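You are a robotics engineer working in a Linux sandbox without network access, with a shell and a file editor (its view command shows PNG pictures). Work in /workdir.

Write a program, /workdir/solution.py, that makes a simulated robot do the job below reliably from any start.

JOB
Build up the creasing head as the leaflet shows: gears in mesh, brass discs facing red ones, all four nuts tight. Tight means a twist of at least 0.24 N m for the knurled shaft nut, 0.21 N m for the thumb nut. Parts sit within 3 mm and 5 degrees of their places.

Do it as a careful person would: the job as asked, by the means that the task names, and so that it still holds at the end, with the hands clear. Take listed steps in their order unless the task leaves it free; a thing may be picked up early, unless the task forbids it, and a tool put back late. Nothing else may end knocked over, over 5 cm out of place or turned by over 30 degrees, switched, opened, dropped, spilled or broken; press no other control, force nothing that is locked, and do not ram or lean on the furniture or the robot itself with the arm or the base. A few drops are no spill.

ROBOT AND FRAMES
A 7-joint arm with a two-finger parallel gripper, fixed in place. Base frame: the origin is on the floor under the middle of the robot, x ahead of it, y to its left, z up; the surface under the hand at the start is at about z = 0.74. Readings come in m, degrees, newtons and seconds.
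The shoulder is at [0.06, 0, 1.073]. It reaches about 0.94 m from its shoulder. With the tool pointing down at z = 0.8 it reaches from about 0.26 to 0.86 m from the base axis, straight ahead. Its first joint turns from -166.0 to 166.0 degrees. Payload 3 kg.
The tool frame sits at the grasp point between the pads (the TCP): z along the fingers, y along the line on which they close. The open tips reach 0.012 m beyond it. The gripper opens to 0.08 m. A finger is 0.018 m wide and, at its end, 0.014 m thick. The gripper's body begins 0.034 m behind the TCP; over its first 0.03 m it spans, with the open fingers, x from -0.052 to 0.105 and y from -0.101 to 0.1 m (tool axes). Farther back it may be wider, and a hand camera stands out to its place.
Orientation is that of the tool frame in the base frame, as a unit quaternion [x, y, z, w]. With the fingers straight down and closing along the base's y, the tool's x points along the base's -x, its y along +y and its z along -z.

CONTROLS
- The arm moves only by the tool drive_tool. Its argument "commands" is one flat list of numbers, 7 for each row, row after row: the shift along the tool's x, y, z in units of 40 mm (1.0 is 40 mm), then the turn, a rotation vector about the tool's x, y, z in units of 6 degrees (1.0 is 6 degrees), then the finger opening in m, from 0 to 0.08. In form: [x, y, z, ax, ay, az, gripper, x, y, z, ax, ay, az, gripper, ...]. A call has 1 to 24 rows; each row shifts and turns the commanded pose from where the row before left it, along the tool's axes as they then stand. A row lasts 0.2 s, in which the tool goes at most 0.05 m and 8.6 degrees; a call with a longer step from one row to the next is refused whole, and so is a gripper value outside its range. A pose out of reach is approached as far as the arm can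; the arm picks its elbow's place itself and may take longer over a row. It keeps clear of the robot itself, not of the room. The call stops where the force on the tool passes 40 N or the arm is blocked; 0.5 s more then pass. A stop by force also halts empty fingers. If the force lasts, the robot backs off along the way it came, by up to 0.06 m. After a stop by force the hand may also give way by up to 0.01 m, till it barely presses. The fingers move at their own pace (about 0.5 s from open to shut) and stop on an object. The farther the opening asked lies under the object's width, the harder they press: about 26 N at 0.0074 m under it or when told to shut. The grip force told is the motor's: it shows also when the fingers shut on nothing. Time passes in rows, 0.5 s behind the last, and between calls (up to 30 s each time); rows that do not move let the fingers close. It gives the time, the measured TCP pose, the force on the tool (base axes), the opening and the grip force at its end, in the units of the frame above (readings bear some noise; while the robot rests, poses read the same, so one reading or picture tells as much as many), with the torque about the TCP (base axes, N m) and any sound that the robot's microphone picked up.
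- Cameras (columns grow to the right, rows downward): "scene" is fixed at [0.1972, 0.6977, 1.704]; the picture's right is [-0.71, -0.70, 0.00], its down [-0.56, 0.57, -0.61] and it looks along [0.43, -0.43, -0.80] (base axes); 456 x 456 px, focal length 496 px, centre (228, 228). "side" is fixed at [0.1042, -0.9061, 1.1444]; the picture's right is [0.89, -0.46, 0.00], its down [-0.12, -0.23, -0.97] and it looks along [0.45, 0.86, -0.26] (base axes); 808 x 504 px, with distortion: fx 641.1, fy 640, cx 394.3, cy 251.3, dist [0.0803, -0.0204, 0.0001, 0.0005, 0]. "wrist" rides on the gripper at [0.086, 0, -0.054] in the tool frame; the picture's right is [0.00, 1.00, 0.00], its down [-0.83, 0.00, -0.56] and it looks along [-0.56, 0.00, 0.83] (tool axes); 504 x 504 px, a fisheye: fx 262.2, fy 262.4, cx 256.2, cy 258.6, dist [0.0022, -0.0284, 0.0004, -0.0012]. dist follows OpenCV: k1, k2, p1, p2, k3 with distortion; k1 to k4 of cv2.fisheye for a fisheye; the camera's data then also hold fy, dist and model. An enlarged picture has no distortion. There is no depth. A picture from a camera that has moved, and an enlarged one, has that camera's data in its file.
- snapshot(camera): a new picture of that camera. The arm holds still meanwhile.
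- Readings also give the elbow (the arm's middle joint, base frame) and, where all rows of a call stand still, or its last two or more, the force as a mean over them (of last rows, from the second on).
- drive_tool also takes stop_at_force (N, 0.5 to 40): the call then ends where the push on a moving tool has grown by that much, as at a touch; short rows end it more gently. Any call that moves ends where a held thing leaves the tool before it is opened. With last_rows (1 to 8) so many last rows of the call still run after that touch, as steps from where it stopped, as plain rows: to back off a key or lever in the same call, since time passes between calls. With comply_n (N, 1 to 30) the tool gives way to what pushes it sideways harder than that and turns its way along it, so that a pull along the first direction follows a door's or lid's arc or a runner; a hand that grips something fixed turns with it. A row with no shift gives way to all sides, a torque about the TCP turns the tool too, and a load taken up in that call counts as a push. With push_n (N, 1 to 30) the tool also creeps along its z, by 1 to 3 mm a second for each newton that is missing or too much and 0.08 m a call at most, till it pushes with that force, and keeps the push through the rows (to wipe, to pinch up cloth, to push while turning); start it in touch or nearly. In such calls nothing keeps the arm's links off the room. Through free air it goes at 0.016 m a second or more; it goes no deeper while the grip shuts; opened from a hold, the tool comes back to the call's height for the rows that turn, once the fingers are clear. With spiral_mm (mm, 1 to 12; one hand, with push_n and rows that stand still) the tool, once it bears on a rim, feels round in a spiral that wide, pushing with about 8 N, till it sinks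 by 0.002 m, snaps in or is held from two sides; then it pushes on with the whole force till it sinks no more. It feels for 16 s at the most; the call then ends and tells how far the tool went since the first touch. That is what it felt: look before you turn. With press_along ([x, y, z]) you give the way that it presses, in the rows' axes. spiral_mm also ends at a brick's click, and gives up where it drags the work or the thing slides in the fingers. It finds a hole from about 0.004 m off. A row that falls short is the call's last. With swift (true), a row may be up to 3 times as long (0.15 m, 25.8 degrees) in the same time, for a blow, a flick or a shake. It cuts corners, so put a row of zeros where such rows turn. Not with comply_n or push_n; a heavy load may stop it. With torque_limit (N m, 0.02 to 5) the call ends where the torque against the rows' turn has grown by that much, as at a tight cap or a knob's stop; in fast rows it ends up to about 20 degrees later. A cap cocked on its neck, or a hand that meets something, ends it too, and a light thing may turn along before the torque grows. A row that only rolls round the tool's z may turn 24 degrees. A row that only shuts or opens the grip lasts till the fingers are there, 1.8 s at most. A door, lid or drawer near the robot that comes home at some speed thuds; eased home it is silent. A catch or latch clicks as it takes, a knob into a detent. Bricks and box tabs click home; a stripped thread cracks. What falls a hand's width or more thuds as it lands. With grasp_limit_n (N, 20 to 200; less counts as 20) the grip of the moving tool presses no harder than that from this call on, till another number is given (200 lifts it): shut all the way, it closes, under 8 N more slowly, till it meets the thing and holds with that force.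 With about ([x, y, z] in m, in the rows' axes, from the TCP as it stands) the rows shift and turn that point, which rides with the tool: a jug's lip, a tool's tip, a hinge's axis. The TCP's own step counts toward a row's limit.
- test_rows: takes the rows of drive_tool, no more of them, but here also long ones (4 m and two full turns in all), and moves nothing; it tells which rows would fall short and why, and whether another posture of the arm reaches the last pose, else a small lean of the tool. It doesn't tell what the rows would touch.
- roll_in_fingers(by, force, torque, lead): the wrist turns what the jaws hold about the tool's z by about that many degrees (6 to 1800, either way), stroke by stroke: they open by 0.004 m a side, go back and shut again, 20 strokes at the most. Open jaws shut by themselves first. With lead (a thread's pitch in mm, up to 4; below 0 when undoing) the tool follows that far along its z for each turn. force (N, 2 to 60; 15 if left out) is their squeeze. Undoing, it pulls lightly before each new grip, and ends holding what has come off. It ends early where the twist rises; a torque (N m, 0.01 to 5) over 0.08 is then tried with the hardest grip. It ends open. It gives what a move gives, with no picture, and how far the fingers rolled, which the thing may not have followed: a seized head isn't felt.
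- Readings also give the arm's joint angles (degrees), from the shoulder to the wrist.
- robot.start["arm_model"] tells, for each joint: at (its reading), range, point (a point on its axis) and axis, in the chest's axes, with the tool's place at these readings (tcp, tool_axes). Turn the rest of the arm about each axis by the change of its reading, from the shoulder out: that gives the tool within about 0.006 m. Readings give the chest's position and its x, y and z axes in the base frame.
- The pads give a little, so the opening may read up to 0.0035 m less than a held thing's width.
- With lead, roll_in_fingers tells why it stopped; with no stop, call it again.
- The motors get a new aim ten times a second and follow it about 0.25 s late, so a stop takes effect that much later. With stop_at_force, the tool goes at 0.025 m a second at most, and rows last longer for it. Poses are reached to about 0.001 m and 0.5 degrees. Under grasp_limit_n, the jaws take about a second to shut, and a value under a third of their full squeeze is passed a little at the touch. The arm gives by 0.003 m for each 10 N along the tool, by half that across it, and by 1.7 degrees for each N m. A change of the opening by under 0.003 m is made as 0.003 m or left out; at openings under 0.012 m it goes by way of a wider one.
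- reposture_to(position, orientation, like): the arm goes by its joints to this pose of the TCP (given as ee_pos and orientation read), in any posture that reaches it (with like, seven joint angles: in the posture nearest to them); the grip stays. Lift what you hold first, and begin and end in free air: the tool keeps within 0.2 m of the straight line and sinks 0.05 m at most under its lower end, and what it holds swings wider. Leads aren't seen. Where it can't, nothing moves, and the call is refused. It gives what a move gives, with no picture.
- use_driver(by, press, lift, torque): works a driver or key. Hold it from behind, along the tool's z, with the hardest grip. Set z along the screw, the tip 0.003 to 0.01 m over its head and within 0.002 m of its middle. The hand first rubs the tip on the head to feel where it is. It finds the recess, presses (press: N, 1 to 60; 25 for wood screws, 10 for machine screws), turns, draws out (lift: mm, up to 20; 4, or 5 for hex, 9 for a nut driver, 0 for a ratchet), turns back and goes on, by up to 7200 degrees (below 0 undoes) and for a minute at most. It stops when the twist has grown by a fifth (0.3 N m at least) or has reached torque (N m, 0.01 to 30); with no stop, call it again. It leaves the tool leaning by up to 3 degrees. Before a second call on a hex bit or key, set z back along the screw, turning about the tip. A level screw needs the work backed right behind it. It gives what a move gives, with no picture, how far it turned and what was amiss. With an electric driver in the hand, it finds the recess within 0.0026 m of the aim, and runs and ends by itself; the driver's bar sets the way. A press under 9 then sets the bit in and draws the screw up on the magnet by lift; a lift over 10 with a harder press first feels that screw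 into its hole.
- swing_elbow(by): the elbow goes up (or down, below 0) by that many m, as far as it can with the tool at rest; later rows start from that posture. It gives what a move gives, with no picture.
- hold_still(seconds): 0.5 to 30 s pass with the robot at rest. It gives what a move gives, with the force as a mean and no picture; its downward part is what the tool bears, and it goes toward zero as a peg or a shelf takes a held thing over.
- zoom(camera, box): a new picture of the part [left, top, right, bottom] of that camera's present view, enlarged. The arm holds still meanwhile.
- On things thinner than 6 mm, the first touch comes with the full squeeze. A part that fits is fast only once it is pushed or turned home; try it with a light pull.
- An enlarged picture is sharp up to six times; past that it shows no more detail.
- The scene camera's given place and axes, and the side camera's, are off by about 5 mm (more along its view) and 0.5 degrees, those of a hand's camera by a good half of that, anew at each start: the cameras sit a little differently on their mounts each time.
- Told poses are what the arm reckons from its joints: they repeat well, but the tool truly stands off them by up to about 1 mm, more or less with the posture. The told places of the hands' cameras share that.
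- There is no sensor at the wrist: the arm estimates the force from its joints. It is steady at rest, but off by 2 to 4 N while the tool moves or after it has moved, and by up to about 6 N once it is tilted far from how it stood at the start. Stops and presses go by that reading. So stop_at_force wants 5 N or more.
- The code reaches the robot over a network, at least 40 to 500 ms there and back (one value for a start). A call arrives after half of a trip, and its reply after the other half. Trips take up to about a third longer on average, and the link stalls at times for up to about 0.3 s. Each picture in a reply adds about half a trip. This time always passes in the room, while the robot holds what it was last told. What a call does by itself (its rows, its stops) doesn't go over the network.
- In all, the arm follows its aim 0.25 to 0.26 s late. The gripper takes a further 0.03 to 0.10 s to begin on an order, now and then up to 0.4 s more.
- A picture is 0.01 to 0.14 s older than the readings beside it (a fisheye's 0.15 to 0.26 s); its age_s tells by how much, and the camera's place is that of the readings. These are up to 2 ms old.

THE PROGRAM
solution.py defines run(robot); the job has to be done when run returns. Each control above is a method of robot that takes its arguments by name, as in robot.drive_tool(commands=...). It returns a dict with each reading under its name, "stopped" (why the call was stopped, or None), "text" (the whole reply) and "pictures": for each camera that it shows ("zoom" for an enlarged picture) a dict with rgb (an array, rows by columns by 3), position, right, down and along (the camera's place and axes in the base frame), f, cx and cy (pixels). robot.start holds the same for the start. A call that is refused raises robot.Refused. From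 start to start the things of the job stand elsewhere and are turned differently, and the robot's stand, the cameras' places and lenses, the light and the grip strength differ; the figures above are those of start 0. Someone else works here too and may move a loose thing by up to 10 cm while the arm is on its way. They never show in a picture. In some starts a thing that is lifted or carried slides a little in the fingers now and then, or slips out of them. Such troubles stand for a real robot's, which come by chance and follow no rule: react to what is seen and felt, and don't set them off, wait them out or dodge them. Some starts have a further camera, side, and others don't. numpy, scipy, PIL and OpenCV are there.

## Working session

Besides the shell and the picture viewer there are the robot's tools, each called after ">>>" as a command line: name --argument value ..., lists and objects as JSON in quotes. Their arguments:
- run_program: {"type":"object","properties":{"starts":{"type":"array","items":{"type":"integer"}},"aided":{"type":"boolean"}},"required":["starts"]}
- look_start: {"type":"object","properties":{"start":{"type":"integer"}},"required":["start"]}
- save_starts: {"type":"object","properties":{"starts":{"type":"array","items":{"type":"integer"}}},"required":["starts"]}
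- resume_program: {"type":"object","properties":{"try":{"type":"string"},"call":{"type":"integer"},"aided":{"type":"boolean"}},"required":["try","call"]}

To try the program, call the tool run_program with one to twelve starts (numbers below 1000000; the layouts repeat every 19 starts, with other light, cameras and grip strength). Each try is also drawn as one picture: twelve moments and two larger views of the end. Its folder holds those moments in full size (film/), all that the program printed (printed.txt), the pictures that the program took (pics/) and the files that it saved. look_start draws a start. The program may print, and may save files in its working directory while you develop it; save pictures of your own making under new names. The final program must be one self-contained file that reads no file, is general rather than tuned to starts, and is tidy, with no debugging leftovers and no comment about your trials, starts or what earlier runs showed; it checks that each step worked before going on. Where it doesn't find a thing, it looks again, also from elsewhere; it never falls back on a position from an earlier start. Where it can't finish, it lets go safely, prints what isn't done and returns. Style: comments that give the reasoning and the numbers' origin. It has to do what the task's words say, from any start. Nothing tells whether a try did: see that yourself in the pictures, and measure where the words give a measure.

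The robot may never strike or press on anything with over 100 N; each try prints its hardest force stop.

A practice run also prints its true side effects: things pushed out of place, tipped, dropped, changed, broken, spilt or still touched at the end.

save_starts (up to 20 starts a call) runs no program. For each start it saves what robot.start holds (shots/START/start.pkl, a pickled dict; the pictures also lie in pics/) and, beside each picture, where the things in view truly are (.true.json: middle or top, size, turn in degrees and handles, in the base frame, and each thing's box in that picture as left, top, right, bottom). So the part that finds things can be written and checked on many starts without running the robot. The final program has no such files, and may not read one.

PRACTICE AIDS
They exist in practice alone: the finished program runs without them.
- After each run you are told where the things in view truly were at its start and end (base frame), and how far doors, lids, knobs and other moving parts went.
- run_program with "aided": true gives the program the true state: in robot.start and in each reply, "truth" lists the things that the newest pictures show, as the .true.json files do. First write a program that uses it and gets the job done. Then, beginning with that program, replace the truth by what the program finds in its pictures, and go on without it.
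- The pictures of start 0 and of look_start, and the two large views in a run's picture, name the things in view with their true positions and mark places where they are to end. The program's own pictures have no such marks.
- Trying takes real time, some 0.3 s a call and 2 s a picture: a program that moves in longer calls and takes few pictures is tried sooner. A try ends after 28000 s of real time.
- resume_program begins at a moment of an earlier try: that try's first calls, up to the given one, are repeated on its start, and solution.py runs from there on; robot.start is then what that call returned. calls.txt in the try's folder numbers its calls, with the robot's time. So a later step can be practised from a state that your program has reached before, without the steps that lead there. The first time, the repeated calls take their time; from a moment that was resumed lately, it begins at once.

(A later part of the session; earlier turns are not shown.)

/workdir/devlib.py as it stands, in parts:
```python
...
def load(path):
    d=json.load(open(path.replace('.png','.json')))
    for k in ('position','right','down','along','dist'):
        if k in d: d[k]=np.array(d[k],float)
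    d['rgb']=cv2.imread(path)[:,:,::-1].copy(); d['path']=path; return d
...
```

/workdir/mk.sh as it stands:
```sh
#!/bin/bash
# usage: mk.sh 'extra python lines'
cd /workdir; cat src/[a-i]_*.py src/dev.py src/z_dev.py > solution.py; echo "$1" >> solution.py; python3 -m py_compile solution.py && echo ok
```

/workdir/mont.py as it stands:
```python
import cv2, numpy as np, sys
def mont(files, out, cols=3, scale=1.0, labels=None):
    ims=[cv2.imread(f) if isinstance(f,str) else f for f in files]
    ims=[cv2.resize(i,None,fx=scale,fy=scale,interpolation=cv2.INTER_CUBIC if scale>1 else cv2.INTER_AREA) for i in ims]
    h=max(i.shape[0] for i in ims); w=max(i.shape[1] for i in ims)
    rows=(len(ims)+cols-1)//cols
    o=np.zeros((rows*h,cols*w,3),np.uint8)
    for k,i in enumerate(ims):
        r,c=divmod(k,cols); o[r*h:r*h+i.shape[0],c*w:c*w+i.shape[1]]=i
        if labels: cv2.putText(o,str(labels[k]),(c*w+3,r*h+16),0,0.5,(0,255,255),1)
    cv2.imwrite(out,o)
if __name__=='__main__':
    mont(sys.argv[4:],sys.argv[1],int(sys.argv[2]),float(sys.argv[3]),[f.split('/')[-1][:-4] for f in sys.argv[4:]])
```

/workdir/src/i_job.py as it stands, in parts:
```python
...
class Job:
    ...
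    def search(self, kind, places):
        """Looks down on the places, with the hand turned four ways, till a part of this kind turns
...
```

View /workdir/runs/045_start155/film.png

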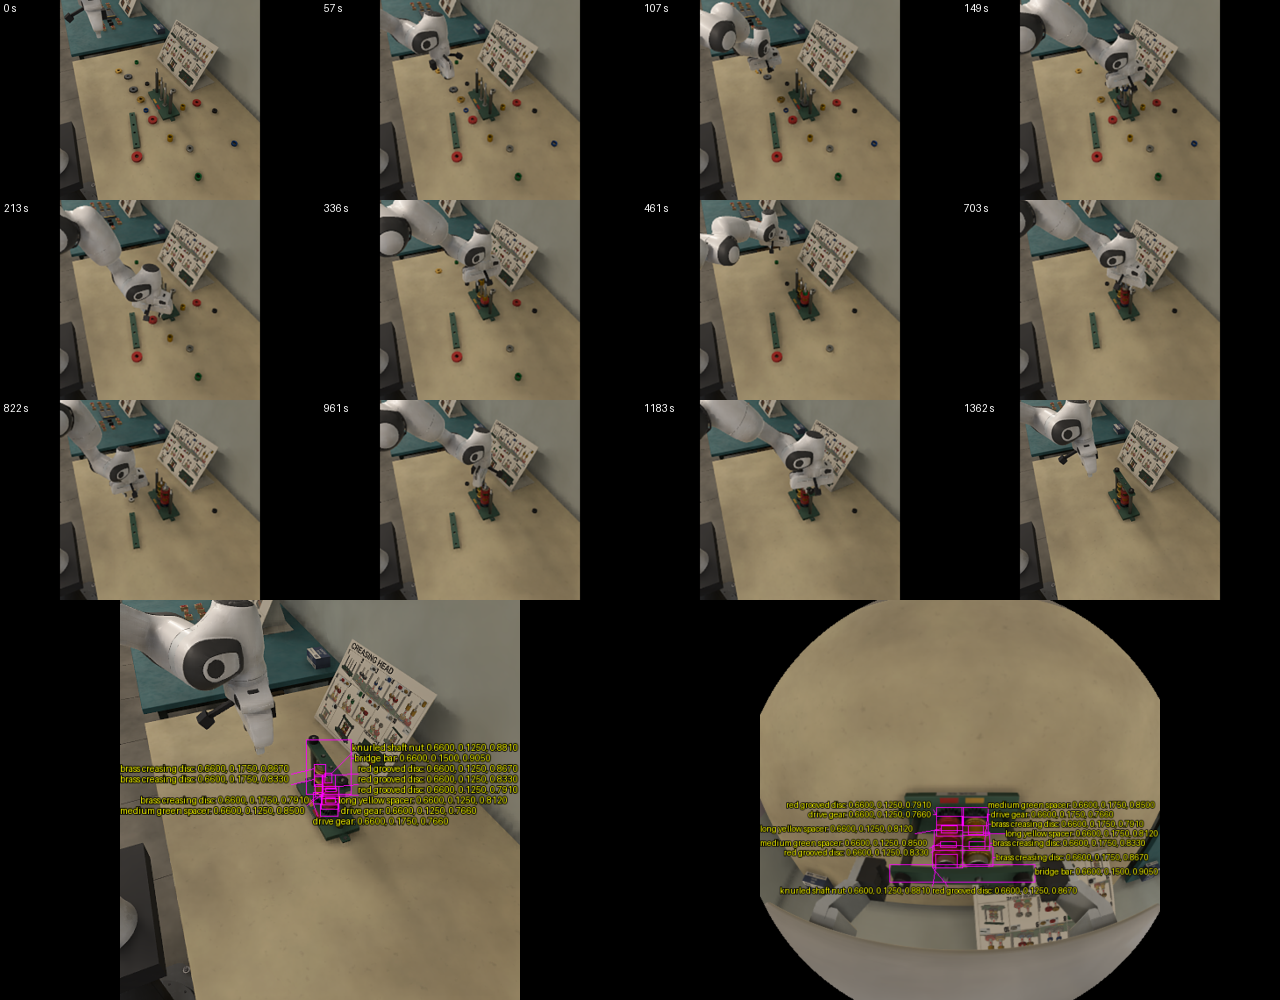

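```bash
cd /workdir; ls runs/045_start155/pics | tail -12; ls runs/045_start155/pics | wc -l; tail -40 runs/045_start155/calls.txt; awk '{print $4}' runs/045_start155/calls.txt | sort | uniq -c; cat runs/045_start155/printed.txt
```

```text
756_zoom.json
756_zoom.png
855_zoom.json
855_zoom.png
858_wrist.json
858_wrist.png
872_wrist.json
872_wrist.png
878_zoom.json
878_zoom.png
977_zoom.json
977_zoom.png
162
879 1326.4 s drive_tool
880 1327.2 s drive_tool
881 1328.0 s drive_tool
882 1328.8 s drive_tool
883 1329.5 s drive_tool
884 1330.3 s drive_tool
885 1331.1 s drive_tool
886 1331.9 s drive_tool
887 1332.7 s drive_tool
888 1333.5 s drive_tool
889 1334.3 s drive_tool
890 1335.1 s drive_tool
891 1335.8 s drive_tool
892 1336.6 s drive_tool
893 1337.4 s drive_tool
894 1338.2 s drive_tool
895 1339.0 s drive_tool
896 1339.8 s drive_tool
897 1340.6 s drive_tool
898 1341.4 s drive_tool
899 1342.2 s drive_tool
900 1343.0 s drive_tool
901 1343.7 s drive_tool
902 1344.5 s drive_tool
903 1345.3 s drive_tool
904 1346.1 s drive_tool
905 1346.9 s drive_tool
906 1347.7 s drive_tool
907 1348.5 s drive_tool
908 1349.4 s drive_tool
909 1350.2 s drive_tool
910 1352.0 s drive_tool
911 1352.8 s drive_tool
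912 1353.6 s drive_tool
913 1354.5 s drive_tool
914 1355.3 s drive_tool
915 1357.4 s reposture_to
916 1360.4 s drive_tool
917 1360.8 s zoom
918 1362.1 s drive_tool
    832 drive_tool
      5 hold_still
      3 reposture_to
     38 snapshot
     40 zoom
Trying again: the drive gear slipped out of the fingers.
Trying again: the red disc is no longer where it was seen.
Trying again: the medium green spacer slipped out of the fingers.
The creasing head is built up, and its four nuts are tight.
```

```bash
cd /workdir; cat > endpics.py <<'E'
import sys,glob,re,cv2
from mont import mont
pre=sys.argv[1]; sel=sys.argv[2:]
fs=[];lb=[]
for d in sorted(glob.glob(f'runs/{pre}_start*')):
    n=d.split('start')[1]
    if sel and n not in sel: continue
    z=sorted(glob.glob(d+'/pics/*_zoom.png'),key=lambda f:int(re.search(r'/(\d+)_zoom',f)[1]))
    im=cv2.imread(z[-1]); fs.append(cv2.resize(im,(320,320))); lb.append(n)
mont(fs,'v/a.png',4,1.0,lb)
fs=[];lb=[]
for d in sorted(glob.glob(f'runs/{pre}_start*')):
    n=d.split('start')[1]
    if sel and n not in sel: continue
    im=cv2.imread(d+'/film.png')[760:940,850:1080]; fs.append(im); lb.append(n)
mont(fs,'v/b.png',4,1.5,lb)
E
python3 endpics.py 045
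```

```text
(no output)
```

View /workdir/v/a.png

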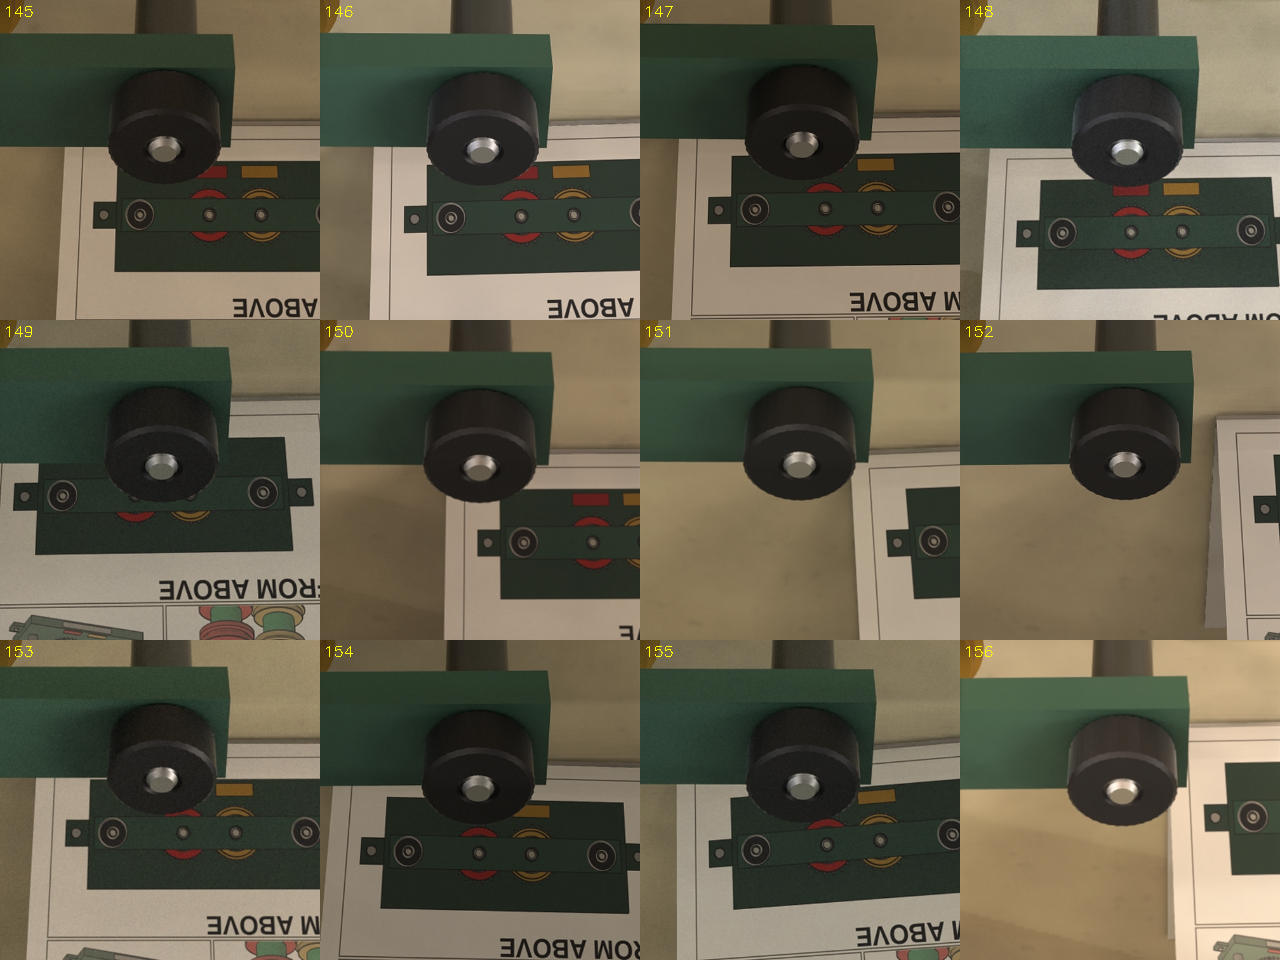

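```bash
cd /workdir; cat runs/045_start155/pics/977_zoom.json | head -c 900; echo; grep -n "^POST_Y\|^SHAFT_Y\|POST_Y *=\|SHAFT_Y *=\|STACK_TOP *=\|POST_TOP *=" src/*.py
cat > endpics2.py <<'E'
import sys,glob,re,cv2,json,numpy as np
from mont import mont
import solution as S
pre=sys.argv[1]
out={k:[] for k in range(4)}; lb=[]
for d in sorted(glob.glob(f'runs/{pre}_start*')):
    n=d.split('start')[1]; lb.append(n)
    z=sorted(glob.glob(d+'/pics/*_zoom.png'),key=lambda f:int(re.search(r'/(\d+)_zoom',f)[1]))
    J=[json.load(open(f[:-3]+'json')) for f in z]
    def aim(j,h):
        p,a=np.array(j['position']),np.array(j['along']); return p+a*(h-p[2])/a[2]
    # the last picture is of the thumb nut by the yellow label
    j=J[-1]; a=np.array(j['along']); 
    t2=aim(j,0.925)
    r=np.array(j['right'])*[1,1,0]; r/=np.linalg.norm(r)
    for k,(dy,h) in enumerate([(-S.POST_Y-S.SHAFT_Y,0.889),(-S.POST_Y+S.SHAFT_Y,0.889),(-2*S.POST_Y,0.925),(0,0.925)]):
        t=t2+r*dy
        c=[f for f,j in zip(z,J) if np.linalg.norm((aim(j,h)-t)[:2])<0.014]
        out[k].append(cv2.resize(cv2.imread(c[-1]),(210,210)) if c else np.zeros((210,210,3),np.uint8))
mont(out[0]+out[1]+out[2],'v/a.png',6,1.0,[f'{n} {w}' for w in ('shaft-','shaft+','thumb-') for n in lb])
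E
python3 endpics2.py 045
```

```text
{"position": [0.4835, 0.2417, 1.0732], "right": [0.0003, 1.0, 0.002], "down": [0.8254, -0.0013, 0.5646], "along": [0.5646, 0.0015, -0.8254], "f": 1430.6, "cx": 258.8, "cy": -150.0, "age_s": 0.242}
src/d_things.py:40:WASHER_RADIUS, WASHER_RIM, WASHER_TOP, STACK_TOP = 14 * MM, 18.1 * MM, 20 * MM, 134 * MM
src/d_things.py:41:SHAFT_Y, SHAFT_RADIUS, SHAFT_TIP, SHAFT_TOP = 25 * MM, 8 * MM, 3.5 * MM, 174 * MM
src/d_things.py:42:POST_Y, POST_RADIUS, POST_TOP = 92 * MM, 8.7 * MM, 158.8 * MM
```

View /workdir/v/a.png

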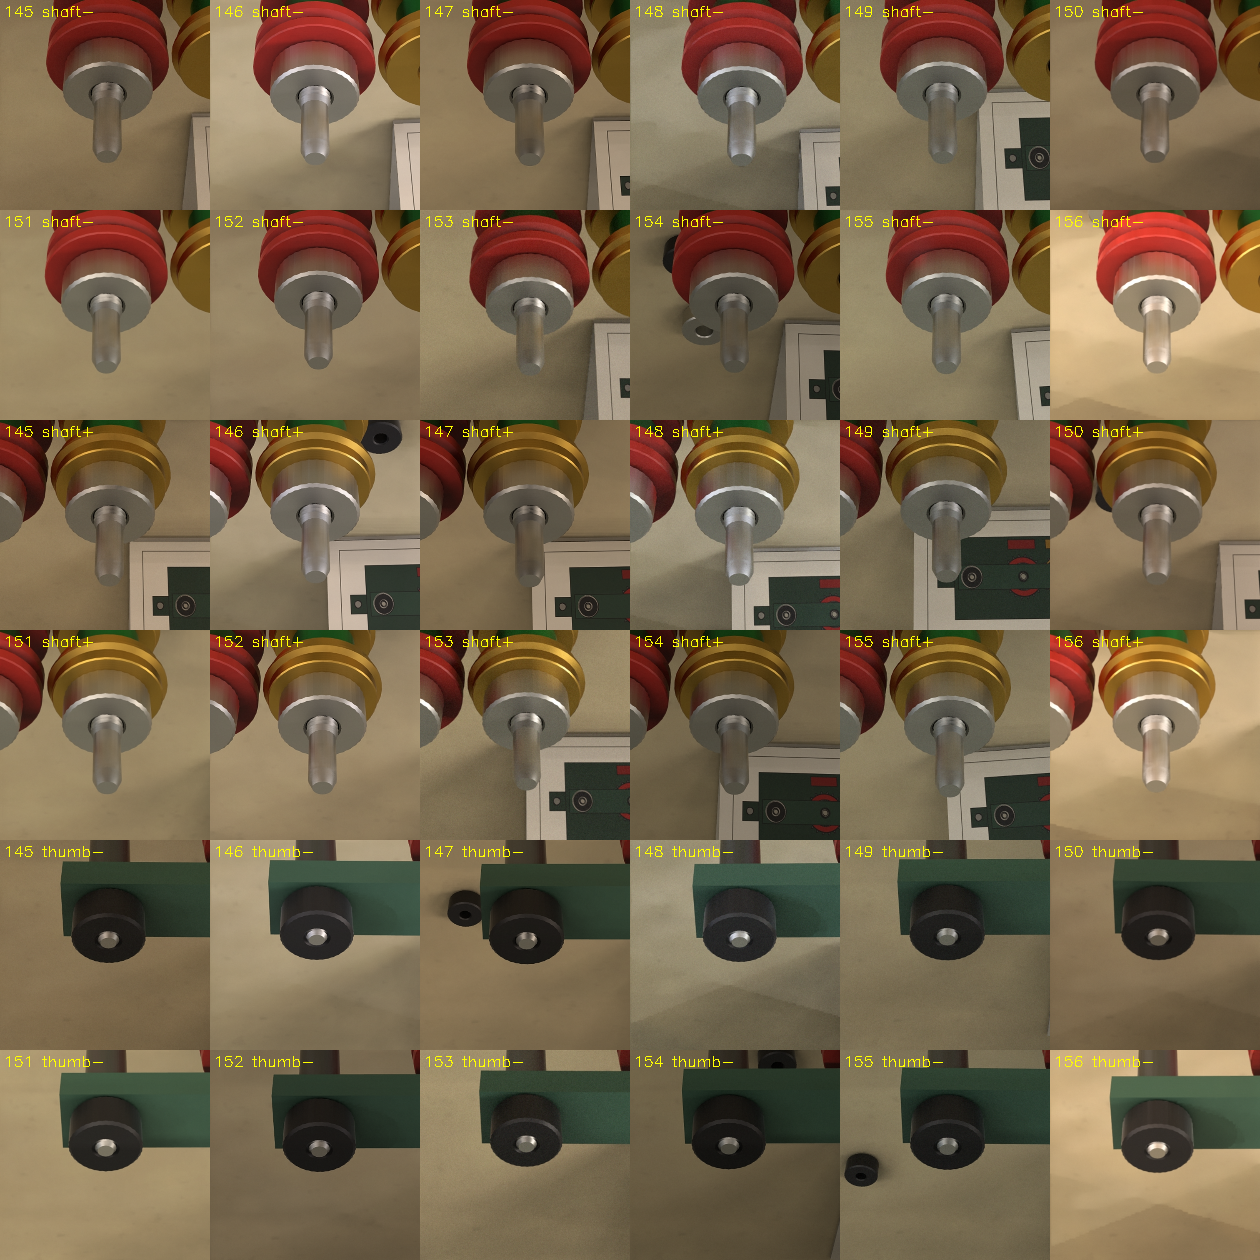

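```bash
cd /workdir; cp solution.py final_045.py; cat src/dev.py src/z_dev.py; cat summ.py nuts.py tr.py; cat src/f_arm.py
```

```text
class Trace:
    def __init__(s, robot):
        s._r = robot; s.start = robot.start; s.Refused = robot.Refused; s.n = 0; s.log = []; s.f = open('trace.txt', 'w'); s.t0=time.time()
        s.last = robot.start
    def __getattr__(s, name):
        def call(**kw):
            import pickle
            try:
                r = getattr(s._r, name)(**kw)
            except s.Refused as e:
                s.f.write(f'REFUSED {name} {e}\n'); s.f.flush(); raise
            s.n += 1
            if 'ee_pos' in r: s.last = r
            rec = {k: v for k, v in r.items() if k not in ('pictures',)}
            s.log.append((s.n, name, kw, rec, {k: s.last[k] for k in ('ee_pos', 'orientation', 'joint angles', 'gripper_width')}))
            a = {k: (v if k != 'commands' else len(v)//7) for k, v in kw.items()}
            line = f'{s.n} [{time.time()-s.t0:.0f}] {name} {a}'
            if 'ee_pos' in r:
                line += ' ' + ' '.join(f'{r[k]}' for k in ('clock', 'ee_pos', 'orientation', 'contact_force', 'torque', 'gripper_width', 'grip_force', 'joint angles', 'stopped'))
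                line += ' ' + str({k: v for k, v in r.items() if k not in ('clock', 'ee_pos', 'orientation', 'contact_force', 'torque', 'gripper_width', 'grip_force', 'joint angles', 'stopped', 'text', 'pictures', 'truth', 'elbow', 'chest position', 'chest axes', "joints allow a turn about the tool's z of")})
            elif name == 'test_rows': line += ' ' + r['text']
            s.f.write(line + '\n'); s.f.flush()
            return r
        return call
    def save(s):
        import pickle
        pickle.dump(s.log, open('trace.pkl', 'wb'))


# ================================================================= DEV
import pickle, os, traceback
KINDS={k.name:k for k in RINGS+(BAR,)}
def dump(job,step,robot):
    b=job.bench; a=job.arm
    st={k:v for k,v in a.robot.start.items() if k!='pictures'}; st['pictures']={'wrist':a.lens}
    d=dict(step=step,call=robot.n,start=st,mount=a.mount,seats=a.seats,seat=a.seat,opening=a.opening,place=a.place,axes=a.axes,base=(b.base.origin,b.base.yaw),leaflet=b.leaflet and (b.leaflet.origin,b.leaflet.yaw),
           parts=[(p.kind.name,p.place,p.doubt,p.yaw,p.lean) for p in b.parts],stack=b.stack,bridged=b.bridged,bare=b.bare,
           job={k:v for k,v in job.__dict__.items() if k not in('arm','bench','held','grasp','dragged','dropped')})
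    pickle.dump(d,open(f'state{step}.pkl','wb'))
def restore(robot,path):
    d=pickle.load(open(path,'rb')); now=robot.start; robot.start=d['start']; robot.n=d['call']
    job=Job(robot); a=job.arm; a.reading=now; a.mount=d['mount']; a.seats=d['seats']; a.seat=d['seat']; a.opening=d['opening']; a.place=d['place']; a.axes=d['axes']
    b=job.bench=Bench(Base(*d['base']),a.shoulder); b.leaflet=d['leaflet'] and Frame(*d['leaflet']); b.parts=[Part(KINDS[n],*r) for n,*r in d['parts']]
    b.stack=d['stack']; b.bridged=d['bridged']; b.bare=d['bare']; job.__dict__.update(d['job'])
    return job,d['step']
LOG=open('log.txt','w'); ROBOT=None
def log(*a):
    LOG.write(f'[{ROBOT.n} {ROBOT.last.get("clock",0):.0f}s] '+' '.join(str(x) for x in a)+'\n'); LOG.flush()
def mm(v): return np.round(np.array(v)*1000,1).tolist()
_vi=View.__init__
def _init(v,picture,mount=None): v.picture=picture; _vi(v,picture,mount)
View.__init__=_init
_locate=locate
def locate(view,kind,place,axes,shifts,turns,hides=None,frame=None):
    import inspect
    s=_locate(view,kind,place,axes,shifts,turns,hides,frame); who=inspect.stack()[1].function
    if frame is None:
        log('  ',who,kind.name,f'share {s.share:.2f}',mm(s.shift),s.turns[1:].round(1).tolist())
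        keep(who,view,kind,s.place,s.axes,s.share,dict(guess=place,gaxes=axes))
    return s
def keep(who,view,kind,place,axes,share,more):
    os.makedirs('fits',exist_ok=True)
    pickle.dump(dict(picture=view.picture,eye=view.eye,axes=view.axes,kind=kind.name,place=place,paxes=axes,share=share,who=who,tool=JOB.arm.hand,table=JOB.table,**more),open(f'fits/{ROBOT.n:04d}_{who}.pkl','wb'))
_fallen=locate_fallen
def locate_fallen(view,kind,middle,table,hides,may_rest,axis):
    t=time.time(); p,share=_fallen(view,kind,middle,table,hides,may_rest,axis); A=turn('z',p.yaw)@turn('y',p.lean); c=p.place+p.height/2*UP
    if A[:,2]@(c-view.eye)>0: A=A*[1,-1,-1]
    log('  FALLEN',kind.name,f'share {share:.2f}',mm(JOB.base.local(p.place)),f'yaw {p.yaw-JOB.base.yaw:.0f} lean {p.lean:.0f} {time.time()-t:.0f}s')
    keep('zfallen',view,kind,c-kind.height/2*A[:,2],A,share,dict(middle=middle))
    return p,share
def wrapm(cls,name,fmt):
    f=getattr(cls,name)
    def g(self,*a,**k):
        r=f(self,*a,**k); log(name,fmt(self,a,r)); return r
    setattr(cls,name,g)
def gtxt(j,g,room): return 'NONE' if g is None else f'yaw {g.yaw-j.base.yaw:.0f} tilt {g.tilt} op {g.opening*1000:.0f} lift {g.lift*1000:.0f} aside {g.aside*1000:.0f} swing {g.swing:.0f} room {room*1000:.1f}'
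wrapm(Job,'choose',lambda j,a,r:f'{r[0].kind.name} at {mm(j.base.local(r[0].place)[:2])} doubt {r[0].doubt*1000:.1f} {gtxt(j,r[1],r[2])}')
wrapm(Job,'take',lambda j,a,r:f'width {j.arm.width} grip {j.arm.reading["grip_force"]} z {j.arm.reading["ee_pos"][2]} F {j.arm.reading["contact_force"]} swivel {j.arm.swivel:.0f}')
wrapm(Job,'set_down',lambda j,a,r:f'{mm(j.base.local(j.bench.parts[-1].place)[:2])} z {j.arm.reading["ee_pos"][2]}')
wrapm(Job,'feel_table',lambda j,a,r:f'{r:.4f} was {j.table:.4f} F {j.arm.reading["contact_force"]}')
wrapm(Job,'survey',lambda j,a,r:f'base {mm(j.base.origin)} {j.base.yaw:.2f} mount {mm(j.arm.mount)} parts '+' '.join(f'{k.name.split()[-2]}:{sum(p.kind is k for p in j.bench.parts)}' for k in KINDS.values()))
wrapm(Job,'start_nut',lambda j,a,r:f'underside {j.underside-j.table:.4f}')
wrapm(Job,'drag',lambda j,a,r:f'{a[0].kind.name} by {mm(a[1][-1][1]@j.base.axes)} now '+str([mm(j.base.local(p.place)[:2]) for p in j.bench.parts if p.kind is a[0].kind]))
wrapm(Job,'draw_in',lambda j,a,r:f'z {j.arm.place[2]-j.table:.3f} reach {np.hypot(*(j.source-j.arm.shoulder)[:2]):.3f}')
wrapm(Job,'turn_over',lambda j,a,r:f'at {mm(j.base.local(j.source)[:2])} yaw {j.grasp.yaw-j.base.yaw:.0f}')
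wrapm(Job,'roll_gear',lambda j,a,r:str(a))
wrapm(Job,'get_at',lambda j,a,r:f'{a[0].kind.name} {gtxt(j,a[1],a[2])}')
wrapm(Job,'run_down',lambda j,a,r:f'z {j.arm.place[2]:.4f} yaw {j.arm.yaw:.0f} underside {j.underside-j.table:.4f}')
wrapm(Job,'tighten',lambda j,a,r:f'{r:.2f} yaw {j.arm.yaw:.0f}')
wrapm(Job,'search',lambda j,a,r:f'{a[0].name} {len(a[1])} {r}')
_lift=Arm.lift_elbow
def lift(a):
    s,p=a.swivel,a.place; _lift(a); log(f'lift_elbow {s:.1f} -> {a.swivel:.1f} moved {mm(a.place-p)}')
Arm.lift_elbow=lift
wrapm(Job,'let_go',lambda j,a,r:f'z {j.arm.reading["ee_pos"][2]} yaw {j.arm.yaw-j.base.yaw:.1f}')
_print=print
def print(*a): _print(*a); log('PRINT',*a)
_attempt=Job.attempt
def run(robot):
    global ROBOT,JOB
    robot=ROBOT=Trace(robot); t0=time.time(); k=0
    try:
        if RESUME: JOB,first=restore(robot,RESUME)
        else:
            JOB=Job(robot); JOB.attempt(JOB.survey); first=FIRST
        job=JOB
        if HOOK: HOOK(job)
        try:
            for k,(name,*call) in enumerate(job.steps()):
                if k<first or k in SKIP: continue
                if k>=LAST: break
                dump(job,k,robot); log(f'== {k} {name}')
                if ABSENT and call[0]==job.put_ring and k%ABSENT==0:
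                    log('absent:'); job.behold(call[1],job.base.at(0,call[2]*SHAFT_Y,job.bench.stack[call[2]]))
                job.attempt(*call)
            else: k+=1
            dump(job,k,robot)
        except (Stuck,robot.Refused) as e: print('STUCK',k,e)
        job.withdraw(); _print('done',k,f'sim {robot.last["clock"]:.0f}s real {time.time()-t0:.0f}s')
    except Exception as e:
        _print(traceback.format_exc()[-700:]); log(traceback.format_exc())
    robot.save()
def juggle(job,kinds,n):
    for k in range(n):
        kind=kinds[k%len(kinds)]
        def once():
            job.fetch(kind); job.travel(job.base.at(-0.1,0,0),job.base.yaw+90); job.inspect(); job.set_down()
        try: job.attempt(once)
        except Stuck as e: print('STUCK',e); break
HOOK=None; RESUME=None; LAST=99; FIRST=1; SKIP=(); ABSENT=0
def topple(job,kind):
    part,grasp,room=job.choose(kind); bench=job.bench
    if not (grasp and grasp.plain): job.fetch(kind); job.set_down(); part=bench.parts[-1]
    ways=[Grasp(yaw,-26,min(2*kind.radius+16*MM,OPEN)) for yaw in bench.yaws(part.place,job.base.yaw+90)]
    grasp,room=bench.roomiest([ways],part.place)
    if room<1*MM:
        job.fetch(kind); job.set_down(); part=bench.parts[-1]
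        ways=[Grasp(yaw,-26,min(2*kind.radius+16*MM,OPEN)) for yaw in bench.yaws(part.place,job.base.yaw+90)]
        grasp,room=bench.roomiest([ways],part.place)
    job.take(part,grasp,room); job.grasp=replace(job.grasp,swing=68); job.set_down(); bench.parts.pop()
    job.dropped,job.left_at=kind,job.arm.place
def drop_at(job,kind,x,y,z):
    job.fetch(kind); job.travel(job.base.at(x,y,0),job.base.yaw+90); job.arm.shift((job.table+z+DEPTH-job.arm.place[2])*UP,0.02)
    job.let_go(); job.dropped=kind
def recover(job,kind):
    def once():
        job.fetch(kind); job.travel(job.base.at(-0.1,0,0),job.base.yaw+90); job.inspect(); job.set_down()
    job.attempt(once)
def trial(job,items):
    for f,kind,*a in items:
        log('#### ',f.__name__,kind.name,a)
        try: job.attempt(f,job,kind,*a); log('#### recover'); recover(job,kind)
        except Stuck as e: print('STUCK',e)
import sys,re,glob,numpy as np
for run in sys.argv[1:]:
  for d in sorted(glob.glob(f'/workdir/runs/{run}*')):
    try: L=open(d+'/log.txt').read().splitlines()
    except FileNotFoundError: continue
    sh={'hover':[],'inspect':[],'behold':[],'absent':[]}; ab=False; ev=[]; tw=[]; zs=[]; tilt=[]; dx=[]; dz=[]; nz=[]
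    for l in L:
        if 'absent:' in l: ab=True; continue
        m=re.search(r'(hover|inspect|behold) (.*) share ([\d.]+) \[(.*?)\] \[(.*?)\]',l)
        if m:
            o=[float(x) for x in m[4].split(',')]; a=[float(x) for x in m[5].split(',')]
            k='absent' if ab and m[1]=='behold' else m[1]; sh[k].append((float(m[3]),m[2].split()[-2]))
            if k=='behold': zs.append(o[2])
            if k=='inspect': tilt.append(a[0]); dx.append(o[0]); dz.append(o[2])
        else: ab=False
        if re.search(r'PRINT|drag |roll_gear|search|Traceback',l): ev.append(l[:150])
        if ' tighten ' in l and '==' not in l: tw.append(l.split()[3])
        if 'start_nut' in l: nz.append(l.split()[-1][2:])
    print(d.split('/')[-1],'twist',*tw,'| start',*nz,'| z %.1f..%.1f'%(min(zs,default=0),max(zs,default=0)),'| held tilt %.1f..%.1f x %.1f..%.1f z %.1f..%.1f'%(min(tilt,default=0),max(tilt,default=0),min(dx,default=0),max(dx,default=0),min(dz,default=0),max(dz,default=0)))
    print('   ',' | '.join(k+' '+' '.join(f'{s:.2f}{n[:3]}' for s,n in sorted(v,reverse=k=='absent')[:3]) for k,v in sh.items() if v))
    for e in ev: print('    ',e)
import sys,re,glob
for run in sys.argv[1:]:
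  for d in sorted(glob.glob(f'/workdir/runs/{run}*')):
    try: L=open(d+'/log.txt').read().splitlines()
    except FileNotFoundError: continue
    out=[]
    for i,l in enumerate(L):
        if '] start_nut' in l: out.append('| S'+l.split()[-1][3:])
        if '] run_down' in l: out.append('R'+l.split()[-1][3:]+' y'+l.split()[-3])
        if '] tighten' in l:
            m=re.search(r'share ([\d.]+) \[(.*?)\]',L[i+1]); out.append('T'+l.split()[3]+' z'+(m[2].split(',')[2].strip() if m else '?'))
    if out: print(d.split('/')[-1],*out)
from lib import *
for n,name,kw,rec,last in pickle.load(open(f'runs/{sys.argv[1]}/trace.pkl','rb')):
    if int(sys.argv[2])<=n<=int(sys.argv[3]) and 'ee_pos' in rec:
        A=Rotation.from_quat(rec['orientation']).as_matrix(); c=np.array(kw.get('commands',[0]*7)).reshape(-1,7)
        print(n,name[0],len(c),(c[:,:3].sum(0)*40).round(1).tolist(),round(c[:,5].sum()*6),'|',(np.array(rec['ee_pos'])*1000).round(1).tolist(),round(np.degrees(np.arctan2(-A[0,1],A[1,1])),1),rec['contact_force'],rec['torque'][2],rec['gripper_width'],(rec['stopped'] or '')[8:40],*[v for k,v in rec.items() if 'sound' in k or 'heard' in k])


# ---------------------------------------------------------------- moving and looking
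class Arm:
    """Drives the tool to poses given as place, yaw and tilt. Rows are relative, so it keeps
    track of the pose, and takes it anew from each picture and after each stop."""

    def __init__(self, robot):
        self.robot, self.reading = robot, robot.start
        self.lens = robot.start["pictures"]["wrist"]
        self.mount = np.zeros(6)
        self.opening = OPEN
        self.shoulder = np.add(robot.start["arm_model"]["point"][1], robot.start["chest position"])
        self.seats = []
        self.take_reading()
        self.take_pose(View(self.lens))

    def take_reading(self):
        self.place = np.array(self.reading["ee_pos"], float)
        self.axes = Rotation.from_quat(self.reading["orientation"]).as_matrix()

    def take_pose(self, view):
        """The camera's told pose is steadier than the tool's. The mean over all pictures of how
        the two differ is the camera's seat on the hand, and with it one gives the other."""
        self.take_reading()
        self.seats.append(np.vstack([view.told_eye - self.place, view.told_axes]) @ self.axes)
        seat = np.mean(self.seats, 0)
        self.seat = seat[0], Rotation.from_matrix(seat[1:]).as_matrix()
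        self.axes = view.told_axes.T @ self.seat[1]
        self.place = view.told_eye - self.axes @ self.seat[0]

    def view_from(self, place, axes):
        """The hand camera as it would stand with the tool at that pose."""
        right, down, along = self.seat[1] @ axes.T
        told = dict(self.lens, position=place + axes @ self.seat[0], right=right, down=down, along=along)
        return View(told, self.mount)

    def bearing(self, place):
        return np.degrees(np.arctan2(*(place - self.shoulder)[1::-1]))

    @property
    def yaw(self):
        """The yaw as the last joint has it: within 180 degrees of its range's middle."""
        middle = self.bearing(self.place) + 45
        return middle + wrap(np.degrees(np.arctan2(-self.axes[0, 1], self.axes[1, 1])) - middle)

    @property
    def tilt(self):
        return np.degrees(np.arctan2(self.axes[2, 0], -self.axes[2, 2]))

    def chain(self, angles):
        """For these joint angles: the elbow's swivel, as posture() takes it, how the tool is turned
        from its pose in the arm's model, and its place."""
        model, turned, shift, pivots = self.robot.start["arm_model"], np.eye(3), np.zeros(3), []
        for at, point, axis, angle in zip(model["at"], model["point"], model["axis"], angles):
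            pivots.append(turned @ point + shift)
            step = Rotation.from_rotvec(unit(turned @ axis) * (angle - at), degrees=True).as_matrix()
            turned, shift = step @ turned, step @ (shift - pivots[-1]) + pivots[-1]
        elbow, line = pivots[3] - pivots[1], unit(pivots[4] - pivots[1])
        up = unit(UP - line[2] * line)
        swivel = np.arctan2(elbow @ cross(line, up), elbow @ up)
        return np.array([swivel, *turned.ravel(), *(turned @ model["tcp"] + shift)])

    @property
    def swivel(self):
        return np.degrees(self.chain(self.reading["joint angles"])[0])

    @property
    def hand(self):
        return self.place, self.axes, self.opening

    @property
    def width(self):
        return self.reading["gripper_width"]

    @property
    def twist(self):
        return self.reading["torque"][2]

    def follow(self, poses, **options):
        """Goes through (place, axes, opening), a row each. Tells whether it got to the end."""
        for first in range(0, len(poses), 24):
            rows = []
            for place, axes, self.opening in poses[first:first + 24]:
                spin = Rotation.from_matrix(self.axes.T @ axes).as_rotvec(degrees=True)
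                rows += [*(place - self.place) @ self.axes / 0.04, *spin / 6, self.opening]
                self.place, self.axes = np.array(place, float), axes
            self.reading = self.robot.drive_tool(commands=[round(float(v), 6) for v in rows], **options)
            if self.reading["stopped"] or any("out of reach" in key for key in self.reading):
                self.take_reading()
                return False
        return True

    def path(self, place, yaw, tilt, step):
        """Poses on the way, curved round the shoulder so that all of them are within reach."""
        def polar(point):
            return [np.hypot(*(point - self.shoulder)[:2]), self.bearing(point), point[2]]

        start, end = np.array([*polar(self.place), self.yaw, self.tilt]), np.array([*polar(place), yaw, tilt])
        change = end - start
        length = np.linalg.norm([change[0], np.radians(change[1]) * max(start[0], end[0]), change[2]])
        count = int(max(length / step, np.hypot(*change[3:]) / 8.0)) + 1
        return [(self.shoulder * [1, 1, 0] + turn("z", bearing) @ [radius, 0, z], facing(*angles))
                for radius, bearing, z, *angles in start + change * np.arange(1, count + 1)[:, None] / count]

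    def move(self, place, yaw=None, tilt=None, opening=None, step=0.048, **options):
        yaw, tilt = self.yaw if yaw is None else yaw, self.tilt if tilt is None else tilt
        opening = self.opening if opening is None else opening
        return self.follow([(*pose, opening) for pose in self.path(place, yaw, tilt, step)], **options)

    def shift(self, by, step=0.048, **options):
        """A straight move that leaves the tool's axes as they are."""
        count = int(np.linalg.norm(by) / step) + 1
        return self.follow([(self.place + by * (k + 1) / count, self.axes, self.opening) for k in range(count)],
                           **options)

    def grip(self, opening):
        self.follow([(self.place, self.axes, opening)])

    def roll(self, degrees, **options):
        """Turns about the tool's z, clockwise as seen from above, in rows of 24 degrees at most."""
        count = int(abs(degrees) / 23.9) + 1
        turns = turn("z", degrees * np.arange(1, count + 1)[:, None] / count)
        return self.follow([(self.place, self.axes @ turned, self.opening) for turned in turns], **options)

    def lift_elbow(self):
        """Brings the elbow to its highest place, from which it drifts as the arm moves about.
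        There, joint 3 stands at 0 and joint 1 at about the tool's bearing."""
        angles, bearing = np.array(self.reading["joint angles"], float), self.bearing(self.place)
        wanted = np.array([0.0, *self.chain(angles)[1:]])
        guess = [bearing, angles[1] * np.cos(np.radians(angles[0] - bearing)), 0.0, *angles[3:]]
        like = least_squares(lambda tried: self.chain(tried) - wanted, guess).x
        # Halfway between the two postures the tool dips, so it starts higher by as much.
        dip = wanted[-1] - self.chain((angles + like) / 2)[-1]
        if dip > 5 * MM:
            self.shift(min(dip, 0.05) * UP)
        with suppress(self.robot.Refused):
            self.reading = self.robot.reposture_to(position=list(self.reading["ee_pos"]), like=like.tolist(),
                                                   orientation=list(self.reading["orientation"]))
        self.take_reading()

    def rest(self):
        """Lets the readings settle."""
        self.reading = self.robot.hold_still(seconds=0.5)

    def look(self, points=None):
        """A picture from the hand camera: all of its view, or enlarged round the points."""
        time.sleep(0.3)     # its pictures are up to 0.26 s old
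        if points is None:
            picture = self.robot.snapshot(camera="wrist")["pictures"]["wrist"]
        else:
            pixels = self.view_from(self.place, self.axes).project(np.array(points))
            pixels = np.clip(pixels[pixels[:, 0] > -1e3].reshape(-1, 2), 0, 504)
            middle = (pixels.min(0) + pixels.max(0)) / 2 if len(pixels) else np.full(2, 252.0)
            # Under 84 of the 504 px (six times) nothing is gained.
            half = min(np.abs(pixels - middle).max(initial=39) + 3, 252)
            middle = np.clip(middle, half, 504 - half)
            box = [int(v) for v in (*(middle - half), *(middle + half))]
            picture = self.robot.zoom(camera="wrist", box=box)["pictures"]["zoom"]
        view = View(picture, self.mount)
        self.take_pose(view)
        return view
```

```bash
cd /workdir; ./mk.sh ''
```

```text
ok
```

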